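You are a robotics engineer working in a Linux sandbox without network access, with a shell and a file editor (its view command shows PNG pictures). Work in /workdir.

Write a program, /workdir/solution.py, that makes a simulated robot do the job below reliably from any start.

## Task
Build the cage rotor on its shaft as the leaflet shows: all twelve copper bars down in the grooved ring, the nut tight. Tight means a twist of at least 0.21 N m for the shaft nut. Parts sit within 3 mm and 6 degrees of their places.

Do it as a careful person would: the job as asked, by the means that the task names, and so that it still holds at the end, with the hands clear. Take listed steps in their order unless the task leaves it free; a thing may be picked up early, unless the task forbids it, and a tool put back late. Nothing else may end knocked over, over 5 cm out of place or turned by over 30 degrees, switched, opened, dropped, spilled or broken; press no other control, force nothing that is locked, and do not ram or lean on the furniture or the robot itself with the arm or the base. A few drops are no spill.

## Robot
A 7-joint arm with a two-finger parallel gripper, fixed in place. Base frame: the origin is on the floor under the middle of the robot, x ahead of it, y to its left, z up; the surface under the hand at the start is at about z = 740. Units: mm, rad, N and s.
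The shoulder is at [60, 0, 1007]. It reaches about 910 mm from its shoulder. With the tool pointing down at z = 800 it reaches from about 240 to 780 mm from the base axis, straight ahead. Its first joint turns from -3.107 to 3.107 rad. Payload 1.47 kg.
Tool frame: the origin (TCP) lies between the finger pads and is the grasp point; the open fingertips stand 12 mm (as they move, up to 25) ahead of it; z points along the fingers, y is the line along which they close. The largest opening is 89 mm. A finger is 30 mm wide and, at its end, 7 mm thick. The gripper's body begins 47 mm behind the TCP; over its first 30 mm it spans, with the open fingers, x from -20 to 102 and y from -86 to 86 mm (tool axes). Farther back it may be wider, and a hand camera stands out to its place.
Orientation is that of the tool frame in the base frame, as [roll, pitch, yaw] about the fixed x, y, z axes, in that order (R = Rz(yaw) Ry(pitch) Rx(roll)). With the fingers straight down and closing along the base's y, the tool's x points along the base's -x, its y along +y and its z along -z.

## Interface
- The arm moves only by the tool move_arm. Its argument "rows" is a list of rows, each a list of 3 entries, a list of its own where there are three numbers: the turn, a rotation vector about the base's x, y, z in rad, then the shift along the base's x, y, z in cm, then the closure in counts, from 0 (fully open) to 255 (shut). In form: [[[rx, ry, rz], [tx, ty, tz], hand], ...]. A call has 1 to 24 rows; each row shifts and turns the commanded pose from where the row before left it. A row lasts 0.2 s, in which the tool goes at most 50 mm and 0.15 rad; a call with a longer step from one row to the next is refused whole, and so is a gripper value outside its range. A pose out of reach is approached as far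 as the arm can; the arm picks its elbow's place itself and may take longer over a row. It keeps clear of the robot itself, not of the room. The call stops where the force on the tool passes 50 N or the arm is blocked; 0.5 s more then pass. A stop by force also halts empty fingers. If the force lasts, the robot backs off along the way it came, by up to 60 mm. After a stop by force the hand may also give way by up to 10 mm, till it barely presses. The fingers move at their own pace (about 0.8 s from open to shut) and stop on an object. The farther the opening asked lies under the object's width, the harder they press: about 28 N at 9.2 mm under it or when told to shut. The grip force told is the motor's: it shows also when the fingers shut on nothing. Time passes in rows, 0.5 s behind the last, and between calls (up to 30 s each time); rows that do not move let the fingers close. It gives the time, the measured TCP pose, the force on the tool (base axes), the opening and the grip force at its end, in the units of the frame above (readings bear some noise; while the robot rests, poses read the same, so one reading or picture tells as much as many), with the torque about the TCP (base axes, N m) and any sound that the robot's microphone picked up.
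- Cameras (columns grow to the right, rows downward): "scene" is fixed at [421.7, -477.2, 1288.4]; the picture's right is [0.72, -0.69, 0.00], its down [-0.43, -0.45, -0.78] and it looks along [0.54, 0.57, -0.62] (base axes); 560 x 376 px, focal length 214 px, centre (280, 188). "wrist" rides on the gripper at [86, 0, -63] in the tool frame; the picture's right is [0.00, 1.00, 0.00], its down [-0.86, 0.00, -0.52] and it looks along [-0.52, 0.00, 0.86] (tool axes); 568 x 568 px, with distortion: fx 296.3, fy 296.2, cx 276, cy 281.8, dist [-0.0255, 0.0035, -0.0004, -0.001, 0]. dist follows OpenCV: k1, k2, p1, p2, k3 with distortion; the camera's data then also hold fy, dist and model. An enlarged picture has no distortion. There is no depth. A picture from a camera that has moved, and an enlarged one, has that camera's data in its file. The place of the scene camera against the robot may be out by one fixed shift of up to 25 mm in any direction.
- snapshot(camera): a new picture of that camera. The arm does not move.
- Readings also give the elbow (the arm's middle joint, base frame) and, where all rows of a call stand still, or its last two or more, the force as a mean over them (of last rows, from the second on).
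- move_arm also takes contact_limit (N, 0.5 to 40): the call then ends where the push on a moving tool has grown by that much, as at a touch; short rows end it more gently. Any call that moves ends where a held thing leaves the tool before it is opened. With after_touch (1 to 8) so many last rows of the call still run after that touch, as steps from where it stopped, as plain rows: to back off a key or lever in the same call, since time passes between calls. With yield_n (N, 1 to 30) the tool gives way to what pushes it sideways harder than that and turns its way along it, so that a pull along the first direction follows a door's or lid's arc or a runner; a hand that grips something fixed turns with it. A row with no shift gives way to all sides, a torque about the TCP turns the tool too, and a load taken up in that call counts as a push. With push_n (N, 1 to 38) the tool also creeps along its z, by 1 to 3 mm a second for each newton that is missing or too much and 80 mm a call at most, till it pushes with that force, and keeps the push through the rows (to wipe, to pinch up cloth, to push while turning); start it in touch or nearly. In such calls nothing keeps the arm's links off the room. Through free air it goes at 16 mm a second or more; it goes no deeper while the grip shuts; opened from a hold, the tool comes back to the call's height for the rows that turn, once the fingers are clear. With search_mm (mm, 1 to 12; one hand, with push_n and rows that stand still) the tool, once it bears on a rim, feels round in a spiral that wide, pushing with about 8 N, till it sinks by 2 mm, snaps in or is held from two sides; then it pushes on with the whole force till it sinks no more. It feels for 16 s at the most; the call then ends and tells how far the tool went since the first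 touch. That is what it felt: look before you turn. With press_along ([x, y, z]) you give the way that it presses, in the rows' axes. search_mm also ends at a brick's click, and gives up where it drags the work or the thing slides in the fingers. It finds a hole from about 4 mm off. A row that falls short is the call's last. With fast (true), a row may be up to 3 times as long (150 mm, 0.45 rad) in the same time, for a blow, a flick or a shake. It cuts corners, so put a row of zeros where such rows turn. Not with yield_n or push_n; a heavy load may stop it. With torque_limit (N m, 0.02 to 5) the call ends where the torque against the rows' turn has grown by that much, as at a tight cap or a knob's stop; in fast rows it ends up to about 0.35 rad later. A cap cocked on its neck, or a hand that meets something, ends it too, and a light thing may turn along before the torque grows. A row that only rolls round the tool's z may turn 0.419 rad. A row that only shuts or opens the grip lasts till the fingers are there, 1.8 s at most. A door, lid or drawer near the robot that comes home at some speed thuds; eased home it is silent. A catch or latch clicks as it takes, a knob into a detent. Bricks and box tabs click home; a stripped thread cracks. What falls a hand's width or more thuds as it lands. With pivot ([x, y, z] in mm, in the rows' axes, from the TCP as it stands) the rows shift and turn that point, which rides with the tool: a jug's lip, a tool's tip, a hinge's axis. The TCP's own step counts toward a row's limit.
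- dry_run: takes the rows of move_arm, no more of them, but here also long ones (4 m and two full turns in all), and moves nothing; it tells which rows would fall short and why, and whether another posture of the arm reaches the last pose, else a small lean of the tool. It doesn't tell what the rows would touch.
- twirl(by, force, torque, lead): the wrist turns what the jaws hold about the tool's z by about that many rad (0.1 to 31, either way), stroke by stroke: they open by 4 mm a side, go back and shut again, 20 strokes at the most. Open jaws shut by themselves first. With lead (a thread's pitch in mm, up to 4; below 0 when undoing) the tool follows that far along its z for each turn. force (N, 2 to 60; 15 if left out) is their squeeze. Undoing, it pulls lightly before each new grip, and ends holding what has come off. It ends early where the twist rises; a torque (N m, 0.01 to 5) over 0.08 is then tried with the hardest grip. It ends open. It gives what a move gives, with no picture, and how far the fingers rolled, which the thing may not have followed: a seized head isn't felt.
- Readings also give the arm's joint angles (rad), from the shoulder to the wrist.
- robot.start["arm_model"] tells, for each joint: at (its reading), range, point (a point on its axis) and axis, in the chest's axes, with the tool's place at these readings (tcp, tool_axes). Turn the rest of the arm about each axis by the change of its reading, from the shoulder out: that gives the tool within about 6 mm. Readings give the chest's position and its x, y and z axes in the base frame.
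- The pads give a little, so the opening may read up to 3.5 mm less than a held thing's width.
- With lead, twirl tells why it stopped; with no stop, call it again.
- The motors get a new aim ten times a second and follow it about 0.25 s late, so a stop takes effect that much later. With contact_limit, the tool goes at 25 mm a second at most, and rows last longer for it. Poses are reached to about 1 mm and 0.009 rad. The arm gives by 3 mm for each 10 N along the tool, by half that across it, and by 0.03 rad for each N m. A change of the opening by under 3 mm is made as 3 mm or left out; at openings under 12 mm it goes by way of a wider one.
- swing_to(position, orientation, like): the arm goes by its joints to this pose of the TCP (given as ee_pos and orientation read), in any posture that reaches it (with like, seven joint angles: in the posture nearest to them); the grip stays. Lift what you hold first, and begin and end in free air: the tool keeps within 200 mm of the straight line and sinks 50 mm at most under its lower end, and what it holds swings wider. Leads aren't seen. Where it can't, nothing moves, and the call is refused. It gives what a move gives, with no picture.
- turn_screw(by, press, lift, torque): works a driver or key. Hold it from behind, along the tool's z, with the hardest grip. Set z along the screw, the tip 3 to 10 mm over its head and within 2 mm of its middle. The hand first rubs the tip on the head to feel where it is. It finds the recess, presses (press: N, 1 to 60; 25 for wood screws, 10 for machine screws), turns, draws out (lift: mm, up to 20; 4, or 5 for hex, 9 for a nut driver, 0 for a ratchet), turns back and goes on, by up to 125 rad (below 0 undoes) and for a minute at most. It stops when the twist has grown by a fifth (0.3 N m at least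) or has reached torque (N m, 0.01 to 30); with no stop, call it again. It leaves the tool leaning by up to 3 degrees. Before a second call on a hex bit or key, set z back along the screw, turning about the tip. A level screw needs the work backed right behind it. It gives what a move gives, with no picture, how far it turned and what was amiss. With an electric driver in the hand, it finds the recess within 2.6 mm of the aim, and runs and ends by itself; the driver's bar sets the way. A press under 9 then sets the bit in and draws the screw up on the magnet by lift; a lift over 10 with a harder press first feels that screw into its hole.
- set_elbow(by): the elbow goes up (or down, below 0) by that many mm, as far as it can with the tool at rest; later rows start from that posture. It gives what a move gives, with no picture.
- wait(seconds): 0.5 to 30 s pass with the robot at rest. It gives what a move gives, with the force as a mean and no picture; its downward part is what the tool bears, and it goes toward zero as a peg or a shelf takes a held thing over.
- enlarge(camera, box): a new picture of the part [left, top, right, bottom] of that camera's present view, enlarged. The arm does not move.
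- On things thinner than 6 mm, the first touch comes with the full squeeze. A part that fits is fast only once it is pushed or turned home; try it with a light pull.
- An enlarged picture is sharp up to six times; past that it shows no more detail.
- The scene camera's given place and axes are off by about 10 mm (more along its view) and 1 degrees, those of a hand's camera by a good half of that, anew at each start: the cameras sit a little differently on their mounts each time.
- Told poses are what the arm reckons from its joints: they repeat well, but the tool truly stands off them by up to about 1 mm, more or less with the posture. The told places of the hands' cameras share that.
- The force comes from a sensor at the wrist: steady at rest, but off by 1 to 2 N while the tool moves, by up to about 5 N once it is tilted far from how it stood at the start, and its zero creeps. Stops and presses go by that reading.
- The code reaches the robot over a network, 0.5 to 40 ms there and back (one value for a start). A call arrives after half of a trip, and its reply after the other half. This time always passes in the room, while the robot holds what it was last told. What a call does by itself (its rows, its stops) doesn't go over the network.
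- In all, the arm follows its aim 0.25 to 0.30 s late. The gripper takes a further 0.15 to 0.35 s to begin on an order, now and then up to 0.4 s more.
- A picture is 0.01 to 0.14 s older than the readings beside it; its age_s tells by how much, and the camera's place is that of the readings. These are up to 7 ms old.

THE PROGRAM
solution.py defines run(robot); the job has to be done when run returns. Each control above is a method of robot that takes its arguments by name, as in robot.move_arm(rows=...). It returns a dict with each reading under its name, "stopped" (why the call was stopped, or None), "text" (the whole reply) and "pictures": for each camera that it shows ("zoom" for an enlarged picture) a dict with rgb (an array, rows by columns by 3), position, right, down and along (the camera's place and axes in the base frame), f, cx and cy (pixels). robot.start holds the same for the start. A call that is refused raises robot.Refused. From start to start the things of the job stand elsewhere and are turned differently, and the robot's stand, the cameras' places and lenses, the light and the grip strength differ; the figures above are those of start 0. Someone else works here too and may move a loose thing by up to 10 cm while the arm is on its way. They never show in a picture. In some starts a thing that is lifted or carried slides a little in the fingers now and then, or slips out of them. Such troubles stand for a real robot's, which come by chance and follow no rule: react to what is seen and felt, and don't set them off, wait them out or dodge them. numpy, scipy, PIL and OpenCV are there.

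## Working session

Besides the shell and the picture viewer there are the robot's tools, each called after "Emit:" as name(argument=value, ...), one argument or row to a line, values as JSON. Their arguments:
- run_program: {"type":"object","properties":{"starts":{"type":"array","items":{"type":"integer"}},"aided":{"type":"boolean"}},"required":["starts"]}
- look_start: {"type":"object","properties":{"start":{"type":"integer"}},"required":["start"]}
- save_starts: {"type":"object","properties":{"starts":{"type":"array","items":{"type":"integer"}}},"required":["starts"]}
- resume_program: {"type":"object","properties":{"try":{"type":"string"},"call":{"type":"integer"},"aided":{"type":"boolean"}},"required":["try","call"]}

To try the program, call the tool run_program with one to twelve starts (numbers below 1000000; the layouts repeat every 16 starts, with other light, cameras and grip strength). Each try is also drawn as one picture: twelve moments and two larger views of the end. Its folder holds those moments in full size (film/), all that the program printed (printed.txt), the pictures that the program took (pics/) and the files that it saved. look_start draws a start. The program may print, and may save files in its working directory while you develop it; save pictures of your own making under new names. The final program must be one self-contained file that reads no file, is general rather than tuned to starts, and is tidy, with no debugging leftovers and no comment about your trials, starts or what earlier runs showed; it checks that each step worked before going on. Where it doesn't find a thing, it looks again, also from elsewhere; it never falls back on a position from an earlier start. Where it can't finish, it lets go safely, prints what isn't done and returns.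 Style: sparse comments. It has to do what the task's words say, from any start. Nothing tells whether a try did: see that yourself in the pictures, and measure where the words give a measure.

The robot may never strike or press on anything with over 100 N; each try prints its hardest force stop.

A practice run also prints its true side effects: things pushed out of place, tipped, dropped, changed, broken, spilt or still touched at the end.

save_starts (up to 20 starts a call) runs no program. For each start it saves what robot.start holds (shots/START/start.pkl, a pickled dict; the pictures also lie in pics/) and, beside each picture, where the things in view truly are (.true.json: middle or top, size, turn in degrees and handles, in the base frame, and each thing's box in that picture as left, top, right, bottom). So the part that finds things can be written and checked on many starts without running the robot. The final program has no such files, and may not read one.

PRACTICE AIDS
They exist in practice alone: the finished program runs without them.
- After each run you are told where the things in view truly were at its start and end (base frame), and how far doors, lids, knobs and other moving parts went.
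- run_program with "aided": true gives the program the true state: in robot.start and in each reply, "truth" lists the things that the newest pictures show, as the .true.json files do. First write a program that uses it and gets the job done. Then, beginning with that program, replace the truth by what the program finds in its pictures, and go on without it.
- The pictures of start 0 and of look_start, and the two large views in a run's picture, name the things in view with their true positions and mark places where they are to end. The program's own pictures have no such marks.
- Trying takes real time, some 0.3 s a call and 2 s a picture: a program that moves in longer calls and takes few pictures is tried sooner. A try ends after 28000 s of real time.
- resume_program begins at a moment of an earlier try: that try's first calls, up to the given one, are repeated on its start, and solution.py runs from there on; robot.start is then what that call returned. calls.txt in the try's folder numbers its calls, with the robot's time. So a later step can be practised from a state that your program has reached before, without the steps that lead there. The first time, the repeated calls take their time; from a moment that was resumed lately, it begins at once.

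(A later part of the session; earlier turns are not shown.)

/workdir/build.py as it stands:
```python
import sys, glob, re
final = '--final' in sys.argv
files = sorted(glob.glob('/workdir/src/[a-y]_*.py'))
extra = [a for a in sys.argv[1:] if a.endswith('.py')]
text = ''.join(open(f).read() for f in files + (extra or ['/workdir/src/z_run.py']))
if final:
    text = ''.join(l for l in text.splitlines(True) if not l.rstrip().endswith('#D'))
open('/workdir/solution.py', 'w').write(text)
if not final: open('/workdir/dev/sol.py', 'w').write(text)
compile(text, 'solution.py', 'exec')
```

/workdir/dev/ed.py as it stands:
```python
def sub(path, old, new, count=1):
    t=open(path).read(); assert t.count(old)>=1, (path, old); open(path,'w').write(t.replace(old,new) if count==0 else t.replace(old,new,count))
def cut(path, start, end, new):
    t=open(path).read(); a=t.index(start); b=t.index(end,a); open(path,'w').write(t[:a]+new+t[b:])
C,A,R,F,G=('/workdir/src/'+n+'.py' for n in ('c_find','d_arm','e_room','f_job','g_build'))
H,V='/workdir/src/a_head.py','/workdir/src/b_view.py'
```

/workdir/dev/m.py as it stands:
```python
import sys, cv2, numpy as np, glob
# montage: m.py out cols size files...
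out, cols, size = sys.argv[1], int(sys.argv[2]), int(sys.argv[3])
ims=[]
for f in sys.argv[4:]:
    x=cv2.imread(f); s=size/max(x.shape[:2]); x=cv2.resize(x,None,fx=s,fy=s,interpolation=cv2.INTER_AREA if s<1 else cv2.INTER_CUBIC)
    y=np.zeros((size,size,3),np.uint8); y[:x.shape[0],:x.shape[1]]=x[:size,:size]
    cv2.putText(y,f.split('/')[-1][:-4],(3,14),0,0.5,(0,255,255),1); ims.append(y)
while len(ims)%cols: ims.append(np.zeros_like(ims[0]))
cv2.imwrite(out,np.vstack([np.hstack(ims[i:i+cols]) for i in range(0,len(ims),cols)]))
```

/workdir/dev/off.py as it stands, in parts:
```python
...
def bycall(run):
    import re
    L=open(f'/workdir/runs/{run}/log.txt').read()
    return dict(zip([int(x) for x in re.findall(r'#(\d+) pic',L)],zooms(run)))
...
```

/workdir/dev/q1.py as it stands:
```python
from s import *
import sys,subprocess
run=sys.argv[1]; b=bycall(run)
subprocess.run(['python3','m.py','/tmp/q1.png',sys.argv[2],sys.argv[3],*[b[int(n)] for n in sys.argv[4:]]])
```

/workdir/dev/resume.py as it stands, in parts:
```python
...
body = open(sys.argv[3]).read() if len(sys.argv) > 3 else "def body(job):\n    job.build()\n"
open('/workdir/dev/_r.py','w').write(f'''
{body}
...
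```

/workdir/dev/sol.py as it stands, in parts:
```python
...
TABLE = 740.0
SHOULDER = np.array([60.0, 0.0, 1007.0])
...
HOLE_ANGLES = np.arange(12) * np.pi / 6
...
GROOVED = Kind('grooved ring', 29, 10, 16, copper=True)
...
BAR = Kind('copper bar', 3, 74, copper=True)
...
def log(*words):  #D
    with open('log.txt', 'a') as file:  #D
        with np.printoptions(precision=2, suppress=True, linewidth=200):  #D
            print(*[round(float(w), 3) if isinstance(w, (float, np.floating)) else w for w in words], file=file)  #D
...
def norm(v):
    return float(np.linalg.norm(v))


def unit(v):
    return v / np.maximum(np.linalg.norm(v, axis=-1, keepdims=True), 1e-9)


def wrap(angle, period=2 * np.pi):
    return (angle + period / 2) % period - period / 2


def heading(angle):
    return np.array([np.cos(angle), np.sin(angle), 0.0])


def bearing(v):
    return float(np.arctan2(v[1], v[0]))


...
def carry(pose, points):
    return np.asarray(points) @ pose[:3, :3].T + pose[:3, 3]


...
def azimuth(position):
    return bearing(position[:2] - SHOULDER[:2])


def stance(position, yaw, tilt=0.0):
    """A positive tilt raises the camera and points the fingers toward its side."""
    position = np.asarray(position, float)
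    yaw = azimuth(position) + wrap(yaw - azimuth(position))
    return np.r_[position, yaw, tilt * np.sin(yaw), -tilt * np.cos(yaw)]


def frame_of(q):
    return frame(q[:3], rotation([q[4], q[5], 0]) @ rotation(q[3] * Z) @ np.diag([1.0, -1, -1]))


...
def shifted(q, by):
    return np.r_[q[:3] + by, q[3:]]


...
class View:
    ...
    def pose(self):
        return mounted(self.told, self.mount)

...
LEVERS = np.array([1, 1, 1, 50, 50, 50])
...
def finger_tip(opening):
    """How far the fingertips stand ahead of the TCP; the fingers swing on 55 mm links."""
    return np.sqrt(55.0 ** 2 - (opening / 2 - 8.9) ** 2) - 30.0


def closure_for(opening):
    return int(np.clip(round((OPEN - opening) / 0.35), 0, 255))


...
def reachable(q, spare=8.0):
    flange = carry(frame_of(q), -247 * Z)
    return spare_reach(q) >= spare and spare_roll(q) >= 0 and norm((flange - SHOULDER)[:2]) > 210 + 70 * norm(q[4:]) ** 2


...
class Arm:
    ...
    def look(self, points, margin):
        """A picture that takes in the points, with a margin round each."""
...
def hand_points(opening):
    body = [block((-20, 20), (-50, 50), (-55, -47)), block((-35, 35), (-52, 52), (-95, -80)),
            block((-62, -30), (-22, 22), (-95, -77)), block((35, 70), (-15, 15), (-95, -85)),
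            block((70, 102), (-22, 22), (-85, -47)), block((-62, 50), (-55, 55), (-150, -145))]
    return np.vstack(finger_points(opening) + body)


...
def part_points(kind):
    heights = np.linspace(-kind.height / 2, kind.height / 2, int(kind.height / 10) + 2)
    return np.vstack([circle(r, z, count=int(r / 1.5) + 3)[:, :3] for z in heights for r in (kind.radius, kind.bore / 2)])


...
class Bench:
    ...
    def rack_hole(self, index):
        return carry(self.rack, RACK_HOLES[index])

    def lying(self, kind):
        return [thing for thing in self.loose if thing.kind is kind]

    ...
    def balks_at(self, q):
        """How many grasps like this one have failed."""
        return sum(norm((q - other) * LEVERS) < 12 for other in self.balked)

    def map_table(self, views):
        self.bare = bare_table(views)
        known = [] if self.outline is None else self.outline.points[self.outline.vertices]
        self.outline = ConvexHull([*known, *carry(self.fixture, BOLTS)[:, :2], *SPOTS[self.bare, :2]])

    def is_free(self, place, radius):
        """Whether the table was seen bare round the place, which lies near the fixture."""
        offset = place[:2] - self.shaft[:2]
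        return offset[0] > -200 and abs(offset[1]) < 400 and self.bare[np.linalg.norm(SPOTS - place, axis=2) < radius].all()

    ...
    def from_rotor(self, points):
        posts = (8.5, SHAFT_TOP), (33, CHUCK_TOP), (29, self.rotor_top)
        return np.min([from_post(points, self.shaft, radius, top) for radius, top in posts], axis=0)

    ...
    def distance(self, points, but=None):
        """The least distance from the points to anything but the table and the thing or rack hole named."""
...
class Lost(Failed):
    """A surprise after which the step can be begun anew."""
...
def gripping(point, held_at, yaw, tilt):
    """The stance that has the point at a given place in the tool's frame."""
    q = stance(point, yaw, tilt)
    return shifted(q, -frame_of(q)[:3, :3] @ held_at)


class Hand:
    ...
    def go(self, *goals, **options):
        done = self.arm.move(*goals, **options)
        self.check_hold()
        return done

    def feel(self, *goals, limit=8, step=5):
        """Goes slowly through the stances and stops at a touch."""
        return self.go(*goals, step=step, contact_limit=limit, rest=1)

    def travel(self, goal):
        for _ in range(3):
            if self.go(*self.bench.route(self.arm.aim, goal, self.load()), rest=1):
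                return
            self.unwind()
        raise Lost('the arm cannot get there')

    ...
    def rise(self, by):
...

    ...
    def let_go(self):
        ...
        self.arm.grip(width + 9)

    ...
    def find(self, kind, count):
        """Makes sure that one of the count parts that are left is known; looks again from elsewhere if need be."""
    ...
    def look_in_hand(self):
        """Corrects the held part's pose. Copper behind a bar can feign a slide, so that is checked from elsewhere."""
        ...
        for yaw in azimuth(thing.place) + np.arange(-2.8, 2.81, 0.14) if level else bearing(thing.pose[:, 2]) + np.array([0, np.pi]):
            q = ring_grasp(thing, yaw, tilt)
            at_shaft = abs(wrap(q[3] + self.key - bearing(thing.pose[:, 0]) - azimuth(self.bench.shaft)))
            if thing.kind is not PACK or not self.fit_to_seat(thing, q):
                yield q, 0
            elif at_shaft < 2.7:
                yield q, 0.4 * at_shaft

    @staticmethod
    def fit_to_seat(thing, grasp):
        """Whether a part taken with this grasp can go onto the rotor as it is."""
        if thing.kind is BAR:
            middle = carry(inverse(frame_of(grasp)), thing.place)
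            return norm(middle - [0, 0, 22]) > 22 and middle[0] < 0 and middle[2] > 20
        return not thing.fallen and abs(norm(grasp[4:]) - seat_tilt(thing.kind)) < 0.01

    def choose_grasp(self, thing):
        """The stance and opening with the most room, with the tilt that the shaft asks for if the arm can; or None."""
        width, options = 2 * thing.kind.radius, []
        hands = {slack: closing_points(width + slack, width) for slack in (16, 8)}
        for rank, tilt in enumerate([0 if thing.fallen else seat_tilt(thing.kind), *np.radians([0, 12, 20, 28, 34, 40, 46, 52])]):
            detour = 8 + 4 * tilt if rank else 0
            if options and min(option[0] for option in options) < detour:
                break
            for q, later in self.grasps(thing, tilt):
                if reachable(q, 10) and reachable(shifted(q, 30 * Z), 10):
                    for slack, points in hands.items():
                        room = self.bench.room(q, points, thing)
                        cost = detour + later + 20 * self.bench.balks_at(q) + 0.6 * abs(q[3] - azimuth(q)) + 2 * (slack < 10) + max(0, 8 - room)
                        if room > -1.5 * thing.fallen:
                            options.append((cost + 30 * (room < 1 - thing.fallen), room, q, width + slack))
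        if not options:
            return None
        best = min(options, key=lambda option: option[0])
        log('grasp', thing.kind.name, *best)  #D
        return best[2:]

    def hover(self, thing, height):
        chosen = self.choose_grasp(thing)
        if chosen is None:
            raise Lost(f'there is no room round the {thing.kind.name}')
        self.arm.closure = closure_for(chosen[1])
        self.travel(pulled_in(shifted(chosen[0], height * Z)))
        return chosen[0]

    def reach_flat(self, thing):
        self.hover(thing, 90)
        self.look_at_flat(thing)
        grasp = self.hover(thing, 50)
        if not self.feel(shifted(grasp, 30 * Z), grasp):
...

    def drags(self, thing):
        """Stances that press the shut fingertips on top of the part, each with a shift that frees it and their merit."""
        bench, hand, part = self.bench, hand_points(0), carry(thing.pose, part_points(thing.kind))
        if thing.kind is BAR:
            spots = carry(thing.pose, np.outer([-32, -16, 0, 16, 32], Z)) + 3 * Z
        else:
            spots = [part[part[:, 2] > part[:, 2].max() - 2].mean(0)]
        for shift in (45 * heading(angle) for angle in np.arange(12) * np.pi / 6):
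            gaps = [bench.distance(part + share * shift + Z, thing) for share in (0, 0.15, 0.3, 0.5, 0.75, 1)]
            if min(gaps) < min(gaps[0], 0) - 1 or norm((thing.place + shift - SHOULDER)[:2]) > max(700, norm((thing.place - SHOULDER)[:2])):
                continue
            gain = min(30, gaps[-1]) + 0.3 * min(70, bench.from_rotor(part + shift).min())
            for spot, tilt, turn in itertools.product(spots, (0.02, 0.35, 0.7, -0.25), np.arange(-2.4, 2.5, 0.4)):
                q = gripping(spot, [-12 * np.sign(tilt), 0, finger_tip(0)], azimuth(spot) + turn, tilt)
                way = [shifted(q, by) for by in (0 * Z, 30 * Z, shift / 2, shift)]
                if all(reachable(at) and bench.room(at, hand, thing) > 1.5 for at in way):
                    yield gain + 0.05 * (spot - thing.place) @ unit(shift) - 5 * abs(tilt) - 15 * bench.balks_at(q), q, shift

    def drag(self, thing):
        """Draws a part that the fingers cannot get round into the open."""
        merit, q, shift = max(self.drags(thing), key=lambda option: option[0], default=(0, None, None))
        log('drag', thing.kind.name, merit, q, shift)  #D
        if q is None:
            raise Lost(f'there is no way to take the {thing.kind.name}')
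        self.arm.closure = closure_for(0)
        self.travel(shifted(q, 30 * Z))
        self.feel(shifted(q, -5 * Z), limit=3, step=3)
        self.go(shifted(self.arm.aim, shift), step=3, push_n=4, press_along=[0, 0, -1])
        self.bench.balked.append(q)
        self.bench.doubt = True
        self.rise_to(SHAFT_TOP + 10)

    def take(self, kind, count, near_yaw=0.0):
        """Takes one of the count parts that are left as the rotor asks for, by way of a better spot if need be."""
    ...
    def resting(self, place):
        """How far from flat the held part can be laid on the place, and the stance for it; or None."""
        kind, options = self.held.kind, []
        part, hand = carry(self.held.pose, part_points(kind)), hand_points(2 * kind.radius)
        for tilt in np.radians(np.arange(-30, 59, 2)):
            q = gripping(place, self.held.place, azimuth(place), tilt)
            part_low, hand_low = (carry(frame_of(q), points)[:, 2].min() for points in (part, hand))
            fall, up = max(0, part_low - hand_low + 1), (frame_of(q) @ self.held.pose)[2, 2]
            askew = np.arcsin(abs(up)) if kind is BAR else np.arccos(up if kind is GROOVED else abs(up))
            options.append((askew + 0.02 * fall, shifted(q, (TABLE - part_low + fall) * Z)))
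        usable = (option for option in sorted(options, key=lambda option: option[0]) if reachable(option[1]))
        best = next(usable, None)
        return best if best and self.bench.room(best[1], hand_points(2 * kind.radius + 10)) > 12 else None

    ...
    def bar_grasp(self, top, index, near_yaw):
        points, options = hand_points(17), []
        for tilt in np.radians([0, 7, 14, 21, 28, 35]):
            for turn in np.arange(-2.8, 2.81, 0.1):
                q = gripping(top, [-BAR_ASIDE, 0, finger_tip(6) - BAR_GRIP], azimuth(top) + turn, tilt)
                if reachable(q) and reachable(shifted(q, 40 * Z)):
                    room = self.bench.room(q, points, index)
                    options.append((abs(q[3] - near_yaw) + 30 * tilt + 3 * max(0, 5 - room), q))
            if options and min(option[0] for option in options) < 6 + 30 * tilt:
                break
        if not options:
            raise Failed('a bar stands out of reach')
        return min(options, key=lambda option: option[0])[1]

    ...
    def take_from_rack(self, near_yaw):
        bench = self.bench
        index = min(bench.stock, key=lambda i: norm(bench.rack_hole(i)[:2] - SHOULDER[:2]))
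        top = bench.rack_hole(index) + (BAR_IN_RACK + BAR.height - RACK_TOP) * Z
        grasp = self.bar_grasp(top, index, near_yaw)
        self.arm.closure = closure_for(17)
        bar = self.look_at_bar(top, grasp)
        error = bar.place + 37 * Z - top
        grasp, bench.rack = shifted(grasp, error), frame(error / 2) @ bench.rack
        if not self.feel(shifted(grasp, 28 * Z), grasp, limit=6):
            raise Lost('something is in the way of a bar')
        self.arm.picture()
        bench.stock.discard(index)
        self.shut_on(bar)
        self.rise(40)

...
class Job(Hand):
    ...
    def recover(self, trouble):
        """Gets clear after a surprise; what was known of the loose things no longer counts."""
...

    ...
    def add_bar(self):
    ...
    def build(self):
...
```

View /tmp/q1.png

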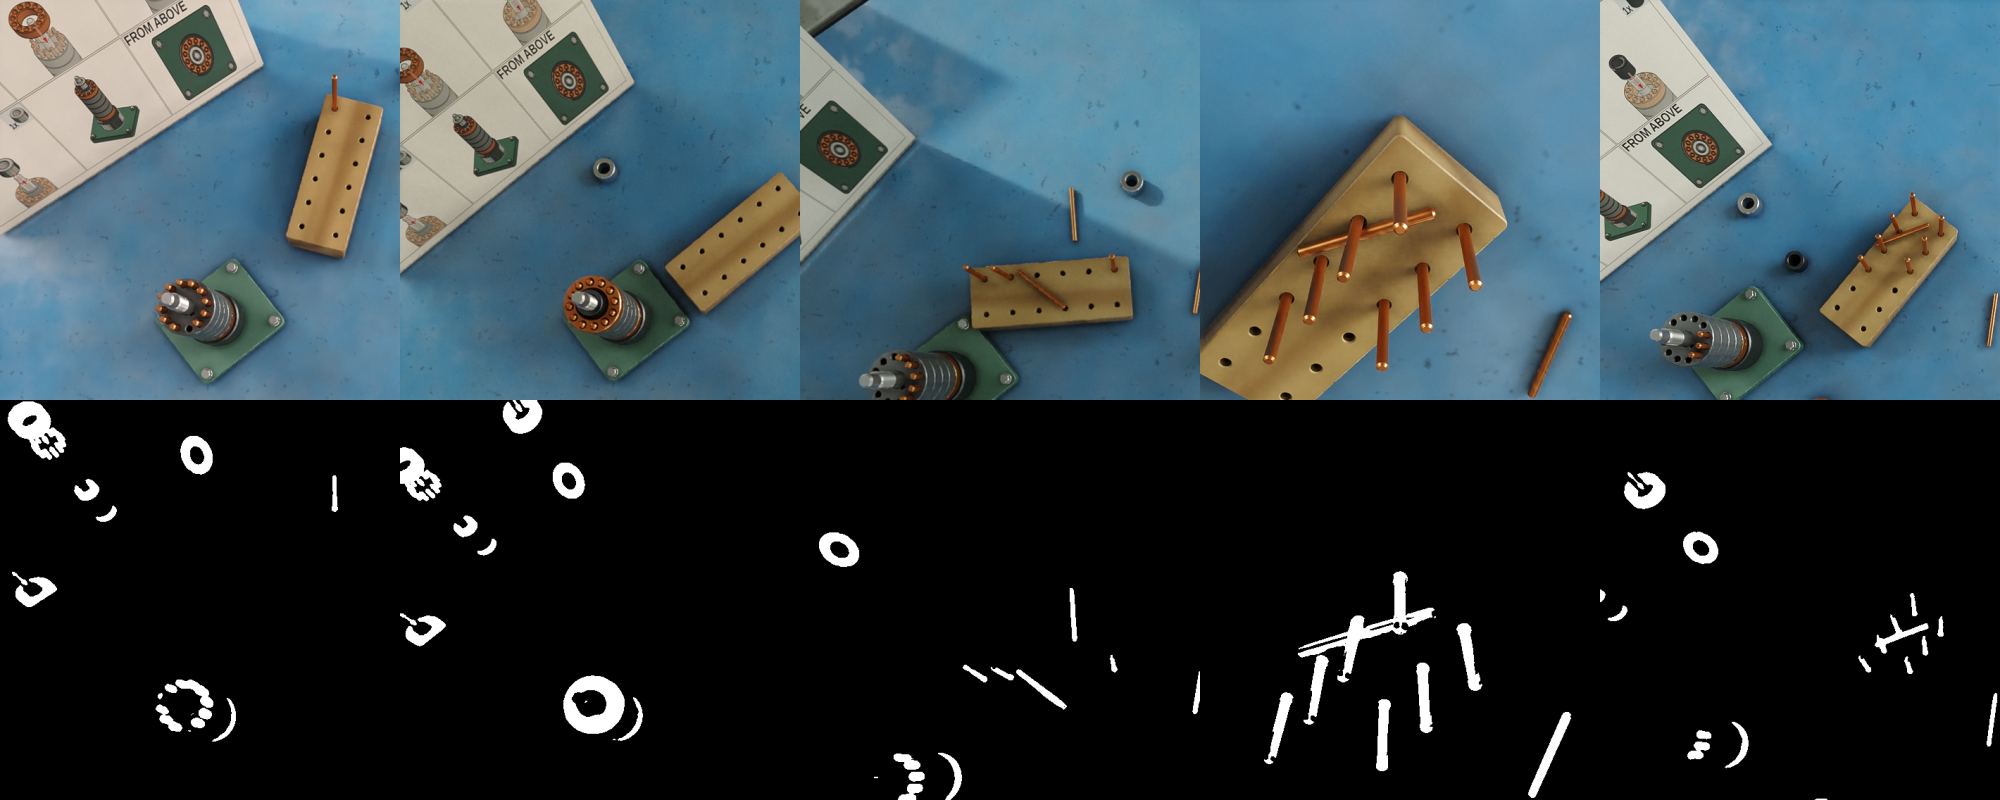

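```bash
cd /workdir && cat > /tmp/e.py <<'EOF'
import sys; sys.path.insert(0,'/workdir/dev')
from ed import *
sub(R,'''        return sum(norm((q - other) * LEVERS) < 12 for other in self.balked)
''','''        return sum(norm((q - other) * LEVERS) < 12 for other in self.balked)

    def balks_near(self, place, reach):
        return sum(norm((place - other[:3])[:2]) < reach for other in self.balked)

    def least_room(self, thing):
        """The room that a grasp needs; a tight one is risked only for a fallen part, and only at first."""
        if not thing.fallen:
            return 0.0
        return 4.5 if thing.kind is BAR and self.stock else min(4.5, 3 * self.balks_near(thing.place, 40) - 1.5)
''')
sub(F,'if room > -1.5 * thing.fallen:','if room > self.bench.least_room(thing):')
cut(F,'    def drags(self, thing):','''        self.arm.closure = closure_for(0)
        self.travel(shifted(q, 30 * Z))''','''    @staticmethod
    def drags(thing):
        """Stances of the shut fingertips, each with a shift: a bar is pushed by its end, a ring is drawn by its top."""
        if thing.kind is BAR:
            for sign, length, aside, turn in itertools.product((1, -1), (60, 110), (-12, -6, 0, 6, 12), (np.pi / 2, -np.pi / 2)):
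                way = sign * heading(bearing(thing.pose[:, 2]))
                yield gripping(thing.place - 49 * way - 3 * Z, [aside, 0, finger_tip(0)], bearing(way) + turn, 0), length * way
            return
        part = carry(thing.pose, part_points(thing.kind))
        top = part[part[:, 2] > part[:, 2].max() - 2].mean(0)
        for angle, tilt, turn in itertools.product(HOLE_ANGLES, (0.02, 0.35, 0.7, -0.25), np.arange(-2.4, 2.5, 0.6)):
            yield gripping(top, [-12 * np.sign(tilt), 0, finger_tip(0)], azimuth(top) + turn, tilt), 45 * heading(angle)

    def merit_of_drag(self, thing, q, shift):
        bench, part = self.bench, carry(thing.pose, part_points(thing.kind))
        way = [shifted(q, by) for by in (0 * Z, 30 * Z, shift / 2, shift)]
        if not all(map(reachable, way)) or norm((thing.place + shift - SHOULDER)[:2]) > max(700, norm((thing.place - SHOULDER)[:2])):
            return -np.inf
        gaps = [bench.distance(part + share * shift + Z, thing) for share in np.linspace(0, 1, 7)]
        room = min(bench.room(at, hand_points(0), thing) for at in way)
        if min(gaps) < min(gaps[0], 0) - 3 or room < -1:
            return -np.inf
        ahead = part[(part - thing.place) @ unit(shift) > 10] if thing.kind is BAR else part
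        gain = min(30, bench.distance(ahead + shift + Z, thing)) + 0.2 * min(70, bench.from_rotor(part + shift).min())
        return gain + 4 * min(room, 3) - 5 * norm(q[4:]) - abs(q[3] - azimuth(q)) - 15 * bench.balks_at(q)

    def drag(self, thing):
        """Moves a part that the fingers cannot get round into the open."""
        merit, q, shift = max(((self.merit_of_drag(thing, *way), *way) for way in self.drags(thing)), key=lambda option: option[0])
        log('drag', thing.kind.name, merit, q, shift)  #D
        if merit == -np.inf:
            self.bench.balked.clear()
            raise Lost(f'there is no way to take the {thing.kind.name}')
''')
sub(F,'''        self.feel(shifted(q, -5 * Z), limit=3, step=3)
        self.go(shifted(self.arm.aim, shift), step=3, push_n=4, press_along=[0, 0, -1])
''','''        self.feel(shifted(q, -5 * Z), limit=3, step=3)
        if self.arm.aim[2] < q[2] + 4:
            self.go(shifted(self.arm.aim, shift), step=5, push_n=4, press_along=[0, 0, -1])
''')
sub(F,"askew = np.arcsin(abs(up)) if kind is BAR else np.arccos(up if kind is GROOVED else abs(up))","askew = np.arcsin(abs(up)) if kind is BAR else np.arccos(up if kind is GROOVED else abs(up))")
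sub(F,"max(0, part_low - hand_low + 1), (frame_of(q) @ self.held.pose)[2, 2]","max(0, part_low - hand_low + 1), np.clip((frame_of(q) @ self.held.pose)[2, 2], -1, 1)")
sub(F,"options.append((abs(q[3] - near_yaw) + 30 * tilt + 3 * max(0, 5 - room), q))","options.append((abs(q[3] - near_yaw) + 30 * tilt + 3 * max(0, 5 - room) + 5 * self.bench.balks_at(q), q))")
sub(F,"index = min(bench.stock, key=lambda i: norm(bench.rack_hole(i)[:2] - SHOULDER[:2]))","index = min(bench.stock, key=lambda i: (bench.balks_near(bench.rack_hole(i), 16), norm((bench.rack_hole(i) - SHOULDER)[:2])))")
sub(F,'''        if not self.feel(shifted(grasp, 28 * Z), grasp, limit=6):
''','''        if not self.feel(shifted(grasp, 28 * Z), grasp, limit=6):
            bench.balked.append(grasp)
''')
sub(F,'''        bench.stock.discard(index)
''','''        bench.stock.discard(index)
        bench.doubt = bool(bench.lying(BAR)) and not bench.stock
''')
EOF
python3 /tmp/e.py; python3 build.py; cat dev/resume.py
```

```text
# resume.py RUN CALL [body.py] : builds solution.py that goes on from that checkpoint
import sys, base64, subprocess
run, call = sys.argv[1:3]
blob = base64.b64encode(open(f'/workdir/runs/{run}/state_{call}.pkl','rb').read()).decode()
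body = open(sys.argv[3]).read() if len(sys.argv) > 3 else "def body(job):\n    job.build()\n"
open('/workdir/dev/_r.py','w').write(f'''
{body}

def run(robot):
    import pickle, base64
    def back(v):
        if isinstance(v, tuple) and v and isinstance(v[0], str) and v[0] == 'KIND':
            return next(k for k in (GROOVED, PACK, BAR, DRILLED, COLLAR, NUT) if k.name == v[1])
        if isinstance(v, tuple) and v and isinstance(v[0], str) and v[0] == 'OBJ':
            o = object.__new__(globals()[v[1]]); o.__dict__.update({{k: back(x) for k, x in v[2].items()}}); return o
        if isinstance(v, list): return [back(x) for x in v]
        if isinstance(v, dict): return {{k: back(x) for k, x in v.items()}}
        return v
    job = object.__new__(Job)
    job.__dict__.update(back(pickle.loads(base64.b64decode("{blob}"))))
    job.robot = job.arm.robot = robot
    job.arm.reply = robot.start
    if 'ee_pos' not in robot.start: job.arm.reply = robot.wait(seconds=0.5); job.arm.calls += 1
    job.bench.__dict__.setdefault('refuted', [])
    for t in job.bench.loose: t.__dict__.setdefault('fallen', False)
    body(job)
''')
subprocess.run(['python3','/workdir/build.py','/workdir/dev/_r.py'])
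```

```bash
cd /workdir && cat > dev/b1.py <<'EOF'
def against(job, point, normal):
    """Dev: lays the held bar along a wall (point on it, outward normal) and pushes it up to the wall."""
    job.look_in_hand()
    best = None
    for yaw in (bearing(normal) + np.pi / 2, bearing(normal) - np.pi / 2):
        along = job.held.pose[:3, 2]
        q = gripping(np.r_[(point + 22 * normal)[:2], TABLE + 4], job.held.place, yaw, np.arctan2(along[2], along[0]) * -1 if False else 0)
        tilts = np.radians(np.arange(-30, 59, 1))
        tilt = min(tilts, key=lambda t: abs((frame_of(stance(point, yaw, t)) @ job.held.pose)[2, 2]))
        q = gripping(np.r_[(point + 22 * normal)[:2], TABLE + 4], job.held.place, yaw, tilt)
        if reachable(q): best = q
    job.travel(shifted(best, 50 * Z)); job.feel(best, limit=4, step=3)
    job.let_go(); job.rise(50)
    job.arm.closure = 255
    q = gripping(np.r_[(point + 45 * normal)[:2], TABLE + 1.5], [0, 0, finger_tip(0)], best[3], 0)
    job.travel(shifted(q, 40 * Z)); job.feel(q, limit=4)
    job.feel(shifted(q, -31.5 * normal), step=1, limit=3)
    job.arm.look(np.r_[point[:2], TABLE], 60)
    job.go(shifted(job.arm.aim, 5 * normal), step=1)
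    job.recover('dev: against the wall')

def body(job):
    b = job.bench
    b.refuted = []
    walls = [(carry(b.rack, [10, -36, 0]), -b.rack[:3, 1]), (carry(b.fixture, [-55, 0, 0]), -b.fixture[:3, 0])]
    if walls[0][1][0] > 0: walls[0] = (carry(b.rack, [10, 36, 0]), b.rack[:3, 1])
    if walls[1][1][0] > 0: walls[1] = (carry(b.fixture, [55, 0, 0]), b.fixture[:3, 0])
    for wall in walls:
        for _ in range(4):
            try:
                job.take(BAR, 3); against(job, *wall); break
            except Lost as trouble:
                job.recover(trouble)
    job.build()
EOF
python3 dev/resume.py 019_start9 462 dev/b1.py; sed -n 458,466p runs/019_start9/calls.txt | cut -c1-100
```

```text
458 727.1 s move_arm
459 728.3 s move_arm
460 729.3 s move_arm
461 730.2 s move_arm
462 730.2 s enlarge
463 734.5 s move_arm
464 734.5 s enlarge
465 734.6 s enlarge
466 734.7 s enlarge
```

Emit:
resume_program(
  try="019_start9",
  call=462,
  aided=true,
)

```text
start 9: the program ran to its end; ended at 1589 s after 369 calls; force stops 0; side effects: none; picture: runs/020_start9/film.png
truly, at the start (base frame, mm): grooved end ring middle [485.0, 180.0, 745.0], turned 156.0 degrees; lamination pack middle [611.0, 20.0, 747.0], turned -63.0 degrees; lamination pack middle [314.0, 42.0, 747.0], turned -135.0 degrees; lamination pack middle [346.0, -81.0, 747.0], turned 110.0 degrees; lamination pack middle [627.0, 112.0, 747.0], turned -9.0 degrees; copper bar middle [556.0, -169.0, 783.0], turned -120.0 degrees; copper bar middle [540.0, -196.0, 783.0], turned -120.0 degrees; copper bar middle [524.0, -224.0, 783.0], turned -120.0 degrees; copper bar middle [508.0, -252.0, 783.0], turned -120.0 degrees; copper bar middle [492.0, -280.0, 783.0], turned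 -120.0 degrees; copper bar middle [476.0, -307.0, 783.0], turned -120.0 degrees; copper bar middle [594.0, -191.0, 783.0], turned -120.0 degrees; copper bar middle [578.0, -218.0, 783.0], turned -120.0 degrees; copper bar middle [562.0, -246.0, 783.0], turned -120.0 degrees; copper bar middle [546.0, -274.0, 783.0], turned -120.0 degrees; copper bar middle [530.0, -302.0, 783.0], turned -120.0 degrees
truly, at the end (base frame, mm): grooved end ring middle [525.0, -81.0, 789.0], turned 123.0 degrees; lamination pack middle [525.0, -80.0, 843.0], turned -89.0 degrees; lamination pack middle [525.0, -80.0, 801.0], turned -89.0 degrees; lamination pack middle [525.0, -80.0, 815.0], turned -89.0 degrees; lamination pack middle [525.0, -80.0, 829.0], turned -89.0 degrees; copper bar middle [525.0, -102.0, 825.0], turned -124.0 degrees; copper bar middle [506.0, -69.0, 825.0], turned -104.0 degrees; copper bar middle [514.0, -61.0, 825.0], turned -143.0 degrees; copper bar middle [514.0, -100.0, 825.0], turned -118.0 degrees; copper bar middle [536.0, -61.0, 825.0], turned -133.0 degrees; copper bar middle [545.0, -69.0, 825.0], turned -58.0 degrees; copper bar middle [525.0, -58.0, 825.0], turned 12.0 degrees; copper bar middle [537.0, -100.0, 825.0], turned -136.0 degrees; copper bar middle [545.0, -91.0, 825.0], turned -175.0 degrees; copper bar middle [548.0, -80.0, 825.0], turned -123.0 degrees; drilled end ring middle [525.0, -80.0, 855.0], turned -119.0 degrees
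dev: against the wall; looking again
dev: against the wall; looking again
the copper bar has left the hand; looking again
the drilled ring has left the hand; looking again
The rotor is built and the nut is tight.
```

```bash
cd /workdir && grep -v "  #\|^in hand\|   feed\|^hole\|^on shaft\|keyway\|^flat\|UNWIND" runs/020_start9/log.txt | sed 's/ loose .*//' | awk '!(/^grasp/ && $0==prev){print} {prev=$0}' | cut -c1-140 | head -80; grep -A8 "^drag" runs/020_start9/log.txt | sed 's/J \[[^]]*\]//' | cut -c1-200
```

```text
rack [ 524.14 -246.26  770.  ] set()
hunt copper bar [[599.0, -331.0], [411.0, -387.0], [420.0, -399.0], [420.0, -398.0], [556.0, -154.0], [598.0, -328.0], [422.0, -397.0], [578
fallen copper bar [ 599.9  -330.93  743.16] [ 0.83 -0.56  0.03] support 0.917 colour 0.989
fallen copper bar [ 420.69 -400.34  743.15] [-0.66  0.75 -0.03] support 0.905 colour 0.999
fallen copper bar [527.24 -97.93 771.85] [-0.16  0.51 -0.84] support 0.667 colour 0.296
fallen copper bar [379.8   32.89 743.29] [-0.46  0.89  0.01] support 0.881 colour 0.999
grasp copper bar 0.026 38.339 [ 622.26 -346.05  766.3    -0.59   -0.      0.  ] 22
LOST dev: against the wall
rack [ 524.05 -245.93  770.  ] set()
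hunt copper bar [[411.0, -385.0], [482.0, -204.0], [420.0, -398.0], [420.0, -398.0], [482.0, -203.0], [557.0, -153.0], [484.0, -200.0], [422
fallen copper bar [ 420.81 -400.43  743.  ] [-0.66  0.75 -0.03] support 0.893 colour 0.999
fallen copper bar [ 483.16 -202.08  742.96] [-0.56 -0.83  0.02] support 0.893 colour 1.0
fallen copper bar [ 482.6  -202.5   743.38] [0.56 0.83 0.01] support 0.75 colour 0.3
fallen copper bar [379.8   32.98 743.04] [ 0.46 -0.89 -0.01] support 0.905 colour 1.0
grasp copper bar 0.004 37.143 [ 438.74 -420.6   766.02   -0.84   -0.      0.  ] 22
LOST dev: against the wall
=== STEP 15 after call 580
rack [ 523.95 -245.94  770.  ] set()
hunt copper bar [[482.0, -203.0], [482.0, -203.0], [451.0, -91.0], [556.0, -154.0], [452.0, -79.0], [483.0, -201.0], [452.0, -80.0], [483.0,
fallen copper bar [ 482.92 -202.22  742.74] [ 0.56  0.83 -0.01] support 0.869 colour 1.0
fallen copper bar [451.51 -80.78 743.01] [-0.01  1.    0.03] support 0.845 colour 0.991
fallen copper bar [ 482.81 -202.26  743.12] [0.57 0.82 0.01] support 0.726 colour 0.3
fallen copper bar [379.91  32.66 742.8 ] [ 0.46 -0.89 -0.02] support 0.905 colour 0.997
grasp copper bar 8.658 2.341 [ 467.69 -224.51  765.31   -2.17   -0.     -0.  ] 14
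bar in hole 11 0.986 1.958
=== STEP 16 after call 641
grasp copper bar 27.033 0.203 [451.33 -50.2  770.16  -1.56  -0.59  -0.  ] 22
set down copper bar 0.013 [463.27  98.56 770.42   0.24   0.09  -0.37]
LOST the copper bar has left the hand
rack [ 523.8  -246.25  770.  ] set()
hunt copper bar [[323.0, -46.0], [556.0, -153.0], [380.0, 33.0], [324.0, -43.0], [381.0, 34.0], [323.0, -39.0]]
fallen copper bar [322.15 -44.1  743.05] [ 0.2  -0.98 -0.03] support 0.881 colour 0.999
fallen copper bar [528.3  -98.8  773.82] [-0.13  0.53 -0.84] support 0.667 colour 0.279
fallen copper bar [379.46  33.09 743.56] [ 0.47 -0.88 -0.  ] support 0.893 colour 1.0
grasp copper bar 0.669 62.669 [327.47 -70.56 764.56  -1.37  -0.     0.  ] 22
bar in hole 9 0.958 0.851
=== STEP 17 after call 706
grasp copper bar 0.668 37.13 [392.07   9.22 765.72  -1.08  -0.     0.  ] 22
bar in hole 10 1.0 0.346
=== STEP 18 after call 728
grasp drilled ring 0.0 25.917 [682.89 221.72 763.2    0.34   0.    -0.  ] 74
grasp drilled ring 0.0 26.385 [682.39 221.63 763.2    0.34   0.    -0.  ] 74
LOST the drilled ring has left the hand
rack [ 524.14 -244.52  770.  ] set()
grasp drilled ring 0.0 26.229 [682.58 220.34 763.2    0.34   0.    -0.  ] 74
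grasp drilled ring 0.0 25.437 [683.45 220.06 763.2    0.34   0.    -0.  ] 74
=== STEP 19 after call 764
grasp spacer collar 0.0 49.547 [ 339.43 -357.68  768.85   -0.91   -0.     -0.  ] 42
grasp spacer collar 0.0 49.963 [ 339.21 -358.23  768.85   -0.91   -0.     -0.  ] 42
=== STEP 20 after call 780
grasp shaft nut 0.0 89.345 [ 584.33 -418.24  766.69   -0.67   -0.     -0.  ] 45.4
grasp shaft nut 0.0 89.41 [ 584.12 -418.7   766.69   -0.67   -0.     -0.  ] 45.4
=== STEP 21 after call 796
stopped: the twist at the wrist rose to the torque asked for []
stopped: the twist at the wrist rose to the torque asked for []
```

```bash
cd /workdir && grep -B9 "^LOST dev" runs/020_start9/log.txt | sed 's/J \[[^]]*\]//' | cut -c1-190; grep -A6 "^set down" runs/020_start9/log.txt | sed 's/J \[[^]]*\]//' | cut -c1-190;  grep -B8 "^set down" runs/020_start9/log.txt | sed 's/J \[[^]]*\]//' | cut -c1-190
```

```text
  #511 t836 mv [ 496.93 -181.76  814.84    0.97   -0.03    0.02] err [-1.23  1.16  0.06]  F [ 0.4 -0.8 -1.1] op 5.9 26.3
  #512 t838 mv [ 496.93 -181.76  764.84    0.97   -0.03    0.02] err [-0.43  0.06 29.86]  F [ 1.1 -1.  -0.7] op 5.9 26.1 stopped in row 10: the force on the tool changed by as much as was as
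  #513 t840 mv [ 496.93 -181.76  794.75    0.97   -0.03    0.02] err [-0.33 -0.04  0.45]  F [ 0.1 -2.2  0.8] op 15.9 0.1
  #514 t841 mv [ 496.93 -181.76  844.75    0.97   -0.03    0.02] err [-0.93  1.36 -0.25]  F [-0.3 -0.6 -0.5] op 15.9 0.1
  #515 t842 mv [ 462.5  -191.4   805.78    0.97    0.      0.  ] err [-0.5   0.6  -0.28]  F [ 0.  -0.4 -0.8] op 0.0 22.0
  #516 t844 mv [ 462.5  -191.4   765.78    0.97    0.      0.  ] err [-0.6   0.3  18.02]  F [-0.8 -1.2 -0.1] op 0.0 22.0 stopped in row 6: the force on the tool changed by as much as was ask
  #517 t846 mv [ 479.38 -202.92  772.1     0.97    0.      0.  ] err [-14.98  10.02  10.4 ]  F [-0.5 -0.8 -0.7] op 0.0 21.4 stopped in row 5: the force on the tool changed by as much as was 
  #518 pic drift [ 0.16  0.36  0.02  0.04  0.41 -0.59]
  #519 t847 mv [ 460.5  -189.56  782.43    0.97    0.     -0.01] err [-0.2  -0.64 -0.13]  F [-0.3 -2.5  1.8] op 0.0 22.1
LOST dev: against the wall
--
  #571 t954 mv [447.58 -54.51 815.73   1.57   0.     0.  ] err [-1.28 -0.29 -0.13]  F [ 0.1 -0.7 -0.8] op 5.9 26.0
  #572 t958 mv [447.58 -54.51 765.73   1.57   0.     0.  ] err [-0.58 -0.19  0.67]  F [ 0.3 -0.6 -0.7] op 5.9 25.8
  #573 t959 mv [447.58 -54.51 765.73   1.57   0.     0.  ] err [-2.68  0.51 -0.23]  F [-3.2  0.7 -1.3] op 15.2 0.1
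  #574 t960 mv [447.58 -54.51 815.73   1.57   0.     0.  ] err [-0.48 -0.69  0.97]  F [-0.1 -0.4 -0.8] op 15.9 0.1
  #575 t962 mv [424.64 -80.12 805.78   1.57   0.     0.  ] err [-0.94 -0.18  0.92]  F [ 0.2 -0.4 -0.9] op 0.0 21.8
  #576 t964 mv [424.64 -80.12 765.78   1.57   0.     0.  ] err [-1.24 -0.48  0.82]  F [-0.2 -0.5 -0.5] op 0.0 22.2
  #577 t969 mv [448.27 -80.08 765.78   1.57   0.     0.  ] err [-5.87 -0.82  1.32]  F [-0.1 -0.8 -1.3] op 0.0 21.5 stopped in row 21: the force on the tool changed by as much as was asked; t
  #578 pic drift [ 0.3  -0.27  1.14 -0.06  0.23  0.14]
  #579 t971 mv [437.66 -80.37 766.91   1.57   0.     0.  ] err [-0.86 -0.23 -0.61]  F [ 0.1 -0.3 -0.7] op 0.0 22.2
LOST dev: against the wall
set down copper bar 0.013 [463.27  98.56 770.42   0.24   0.09  -0.37]
  #655 t1118 mv [463.27  98.56 795.42   0.24   0.09  -0.37] err [-120.97 -118.26  137.88]  F [-0.2 -0.3 -1.2] op 0.0 22.2 heard: thud stopped in row 4: the held thing left the tool; the comm
LOST the copper bar has left the hand
  #656 t1120 mv [ 355.48 -238.94 1100.     -0.68   -0.39   -0.48] err [ 0.22 -0.56  0.3 ]  F [-0.4 -0.5 -1.1] op 88.8 0.1
  #657 pic drift [ 0.41 -0.57  0.22  0.24  0.1  -0.13]
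  #658 pic drift [ 0.02  0.09 -0.01 -0.04 -0.04  0.01]
  #659 pic drift [-0.1  -0.01 -0.1  -0.01 -0.02  0.01]
  #649 t1112 mv [452.22 -49.3  951.26  -1.56  -0.59  -0.  ] err [-0.52  0.7  -0.46]  F [-0.6 -0.3 -1.5] op 5.9 26.3
  #650 t1114 mv [382.23 -49.97 951.6   -1.56  -0.59  -0.  ] err [-0.53  0.17 -0.5 ]  F [-0.4 -0.5 -1.6] op 5.9 26.1
  #651 pic drift [-0.11  0.   -0.36  0.01  0.04 -0.01]
in hand copper bar 0.96 [-11.87   0.03  39.59] [-23.49   0.03  -0.03] [  0.24 -69.26   0.16] SLIDE
  #652 t1115 mv [382.12 -49.97 951.28  -1.56  -0.59  -0.  ] err [-0.12  0.17 -0.18]  F [-0.6 -0.1 -1.5] op 5.9 25.8
  #653 t1116 mv [312.12 -50.64 951.62  -1.56  -0.59  -0.  ] err [-0.42 -0.16  0.08]  F [ 0.1 -0.5 -1.3] op 5.9 26.3
  #654 pic drift [-0.16 -0.11  0.03  0.02  0.02  0.05]
in hand copper bar 0.987 [12.91 -0.12 34.4 ] [ 1.28 -0.12 -5.22] [-0.04 12.61 -0.03] SLIDE
set down copper bar 0.013 [463.27  98.56 770.42   0.24   0.09  -0.37]
```

```bash
cd /workdir/dev && sed -n '/STEP 16/,/#649/p' ../runs/020_start9/log.txt | sed 's/J \[[^]]*\]//' | cut -c1-170; python3 - <<'EOF'
from s import *
b=bycall('020_start9'); print([n for n in b if 640<n<656])
EOF
python3 q1.py 020_start9 5 380 578 644 648 651 654
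```

```text
=== STEP 16 after call 641
grasp copper bar 27.033 0.203 [451.33 -50.2  770.16  -1.56  -0.59  -0.  ] 22
grasp copper bar 27.033 0.203 [451.33 -50.2  770.16  -1.56  -0.59  -0.  ] 22
  #642 t1100 mv [466.59 -54.97 937.11  -0.33  -0.41  -0.  ] err [0.41 0.37 0.09]  F [ 0.3 -0.3 -1.1] op 21.8 0.1
  #643 t1104 mv [451.33 -50.2  820.16  -1.56  -0.59  -0.  ] err [ 1.37  1.1  -0.26]  F [-0.2 -0.2 -1.2] op 21.8 0.0
  #644 t1108 mv [451.33 -50.2  767.16  -1.56  -0.59  -0.  ] err [0.27 1.1  2.14]  F [-1.5 -0.7 -0.3] op 21.5 0.1 stopped in row 19: the force on the tool changed by as mu
  #645 pic drift [0.36 1.16 0.15 0.58 0.21 0.18]
  #646 t1110 mv [451.69 -49.03 769.42  -1.56  -0.59  -0.  ] err [ 0.01  0.03 -0.12]  F [ 0.1 -0.2 -1.1] op 5.9 26.2
  #647 t1111 mv [451.69 -49.03 799.42  -1.56  -0.59  -0.  ] err [ 0.11 -0.17 -0.32]  F [-0.4 -0.1 -1.7] op 5.9 26.0
  #648 pic drift [ 0.53 -0.27 -0.29 -0.06  0.03  0.02]
in hand copper bar 0.986 [12.91 -0.08 33.97] [ 1.28 -0.08 -5.65] [-0.05 13.62 -0.03] SLIDE
  #649 t1112 mv [452.22 -49.3  951.26  -1.56  -0.59  -0.  ] err [-0.52  0.7  -0.46]  F [-0.6 -0.3 -1.5] op 5.9 26.3
[641, 645, 648, 651, 654]Traceback (most recent call last):
  File "/workdir/dev/q1.py", line 4, in <module>
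    subprocess.run(['python3','m.py','/tmp/q1.png',sys.argv[2],sys.argv[3],*[b[int(n)] for n in sys.argv[4:]]])
                                                                             ~^^^^^^^^
KeyError: 644
```

```bash
cd /workdir/dev && python3 q1.py 020_start9 5 380 578 645 648 651 654
```

```text
(no output)
```

View /tmp/q1.png

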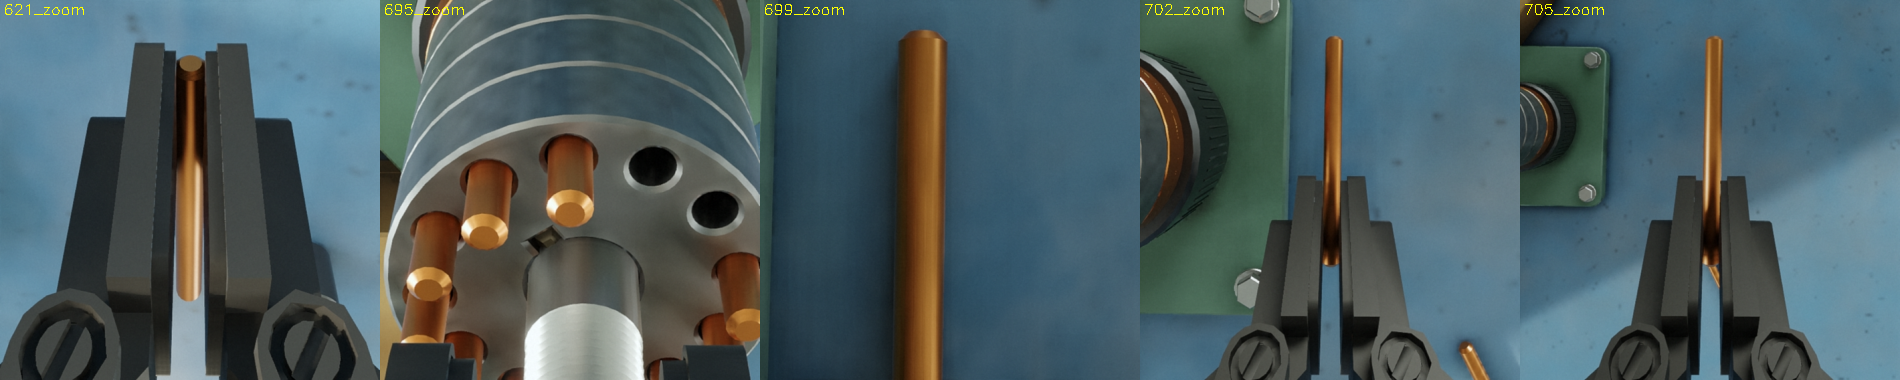

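```bash
cd /workdir && cat > /tmp/e.py <<'EOF'
import sys; sys.path.insert(0,'/workdir/dev')
from ed import *
B='/workdir/dev/b1.py'
cut(B,"    q = gripping(np.r_[(point + 45","    job.arm.look(","""    yaw = bearing(normal) if abs(wrap(bearing(normal) - azimuth(point))) < 1.6 else bearing(-normal)
    sign = 1 if heading(yaw) @ normal > 0 else -1
    q = gripping(np.r_[(point + 36 * normal)[:2], TABLE + 0.7], [-15 * sign, 0, finger_tip(0)], yaw, 0.0)
    job.travel(shifted(q, 40 * Z)); job.feel(q, limit=4)
    job.feel(shifted(q, -29.5 * normal), step=1, limit=4)
""")
cut(B,"    walls = [","    for wall in walls","""    walls = [(carry(b.rack, [0, s * 36, 0]), s * b.rack[:3, 1]) for s in (1, -1) if s * b.rack[0, 1] > 0]
    walls += [(b.shaft + 65 * Y, Y)] if abs(b.fixture[1, 1]) > 0.9 else [(b.shaft + 55 * Y, Y)]
""")
sub(B,"job.take(BAR, 3); against","job.find(BAR, 3); b.loose = [t for t in b.loose if t.kind is not BAR or b.distance(carry(t.pose, part_points(BAR)), t) > 25]; job.take(BAR, 3); against")
sub(B,"    job.build()","    for _ in range(3): job.add_bar()")
EOF
python3 /tmp/e.py; python3 dev/resume.py 019_start9 462 dev/b1.py
```

```text
(no output)
```

Emit:
resume_program(
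  try="019_start9",
  call=462,
  aided=true,
)

```text
start 9: the program ran to its end; ended at 1510 s after 412 calls; force stops 0; side effects: none; picture: runs/021_start9/film.png
truly, at the start (base frame, mm): grooved end ring middle [485.0, 180.0, 745.0], turned 156.0 degrees; lamination pack middle [611.0, 20.0, 747.0], turned -63.0 degrees; lamination pack middle [314.0, 42.0, 747.0], turned -135.0 degrees; lamination pack middle [346.0, -81.0, 747.0], turned 110.0 degrees; lamination pack middle [627.0, 112.0, 747.0], turned -9.0 degrees; copper bar middle [556.0, -169.0, 783.0], turned -120.0 degrees; copper bar middle [540.0, -196.0, 783.0], turned -120.0 degrees; copper bar middle [524.0, -224.0, 783.0], turned -120.0 degrees; copper bar middle [508.0, -252.0, 783.0], turned -120.0 degrees; copper bar middle [492.0, -280.0, 783.0], turned -120.0 degrees; copper bar middle [476.0, -307.0, 783.0], turned -120.0 degrees; copper bar middle [594.0, -191.0, 783.0], turned -120.0 degrees; copper bar middle [578.0, -218.0, 783.0], turned -120.0 degrees; copper bar middle [562.0, -246.0, 783.0], turned -120.0 degrees; copper bar middle [546.0, -274.0, 783.0], turned -120.0 degrees; copper bar middle [530.0, -302.0, 783.0], turned -120.0 degrees
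truly, at the end (base frame, mm): grooved end ring middle [525.0, -81.0, 789.0], turned 123.0 degrees; lamination pack middle [525.0, -80.0, 843.0], turned -90.0 degrees; lamination pack middle [525.0, -80.0, 801.0], turned -90.0 degrees; lamination pack middle [525.0, -80.0, 815.0], turned -90.0 degrees; lamination pack middle [525.0, -80.0, 829.0], turned -90.0 degrees; copper bar middle [525.0, -102.0, 825.0], turned -124.0 degrees; copper bar middle [514.0, -61.0, 825.0], turned -46.0 degrees; copper bar middle [505.0, -92.0, 825.0], turned -116.0 degrees; copper bar middle [503.0, -80.0, 825.0], turned -75.0 degrees; copper bar middle [525.0, -58.0, 825.0], turned -101.0 degrees; copper bar middle [513.0, -100.0, 825.0], turned -115.0 degrees; copper bar middle [536.0, -61.0, 825.0], turned -133.0 degrees; copper bar middle [545.0, -69.0, 825.0], turned -58.0 degrees; copper bar middle [506.0, -69.0, 825.0], turned -65.0 degrees; copper bar middle [544.0, -91.0, 825.0], turned -175.0 degrees; copper bar middle [548.0, -80.0, 825.0], turned -124.0 degrees
dev: against the wall; looking again
dev: against the wall; looking again
the copper bar has left the hand; looking again
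```

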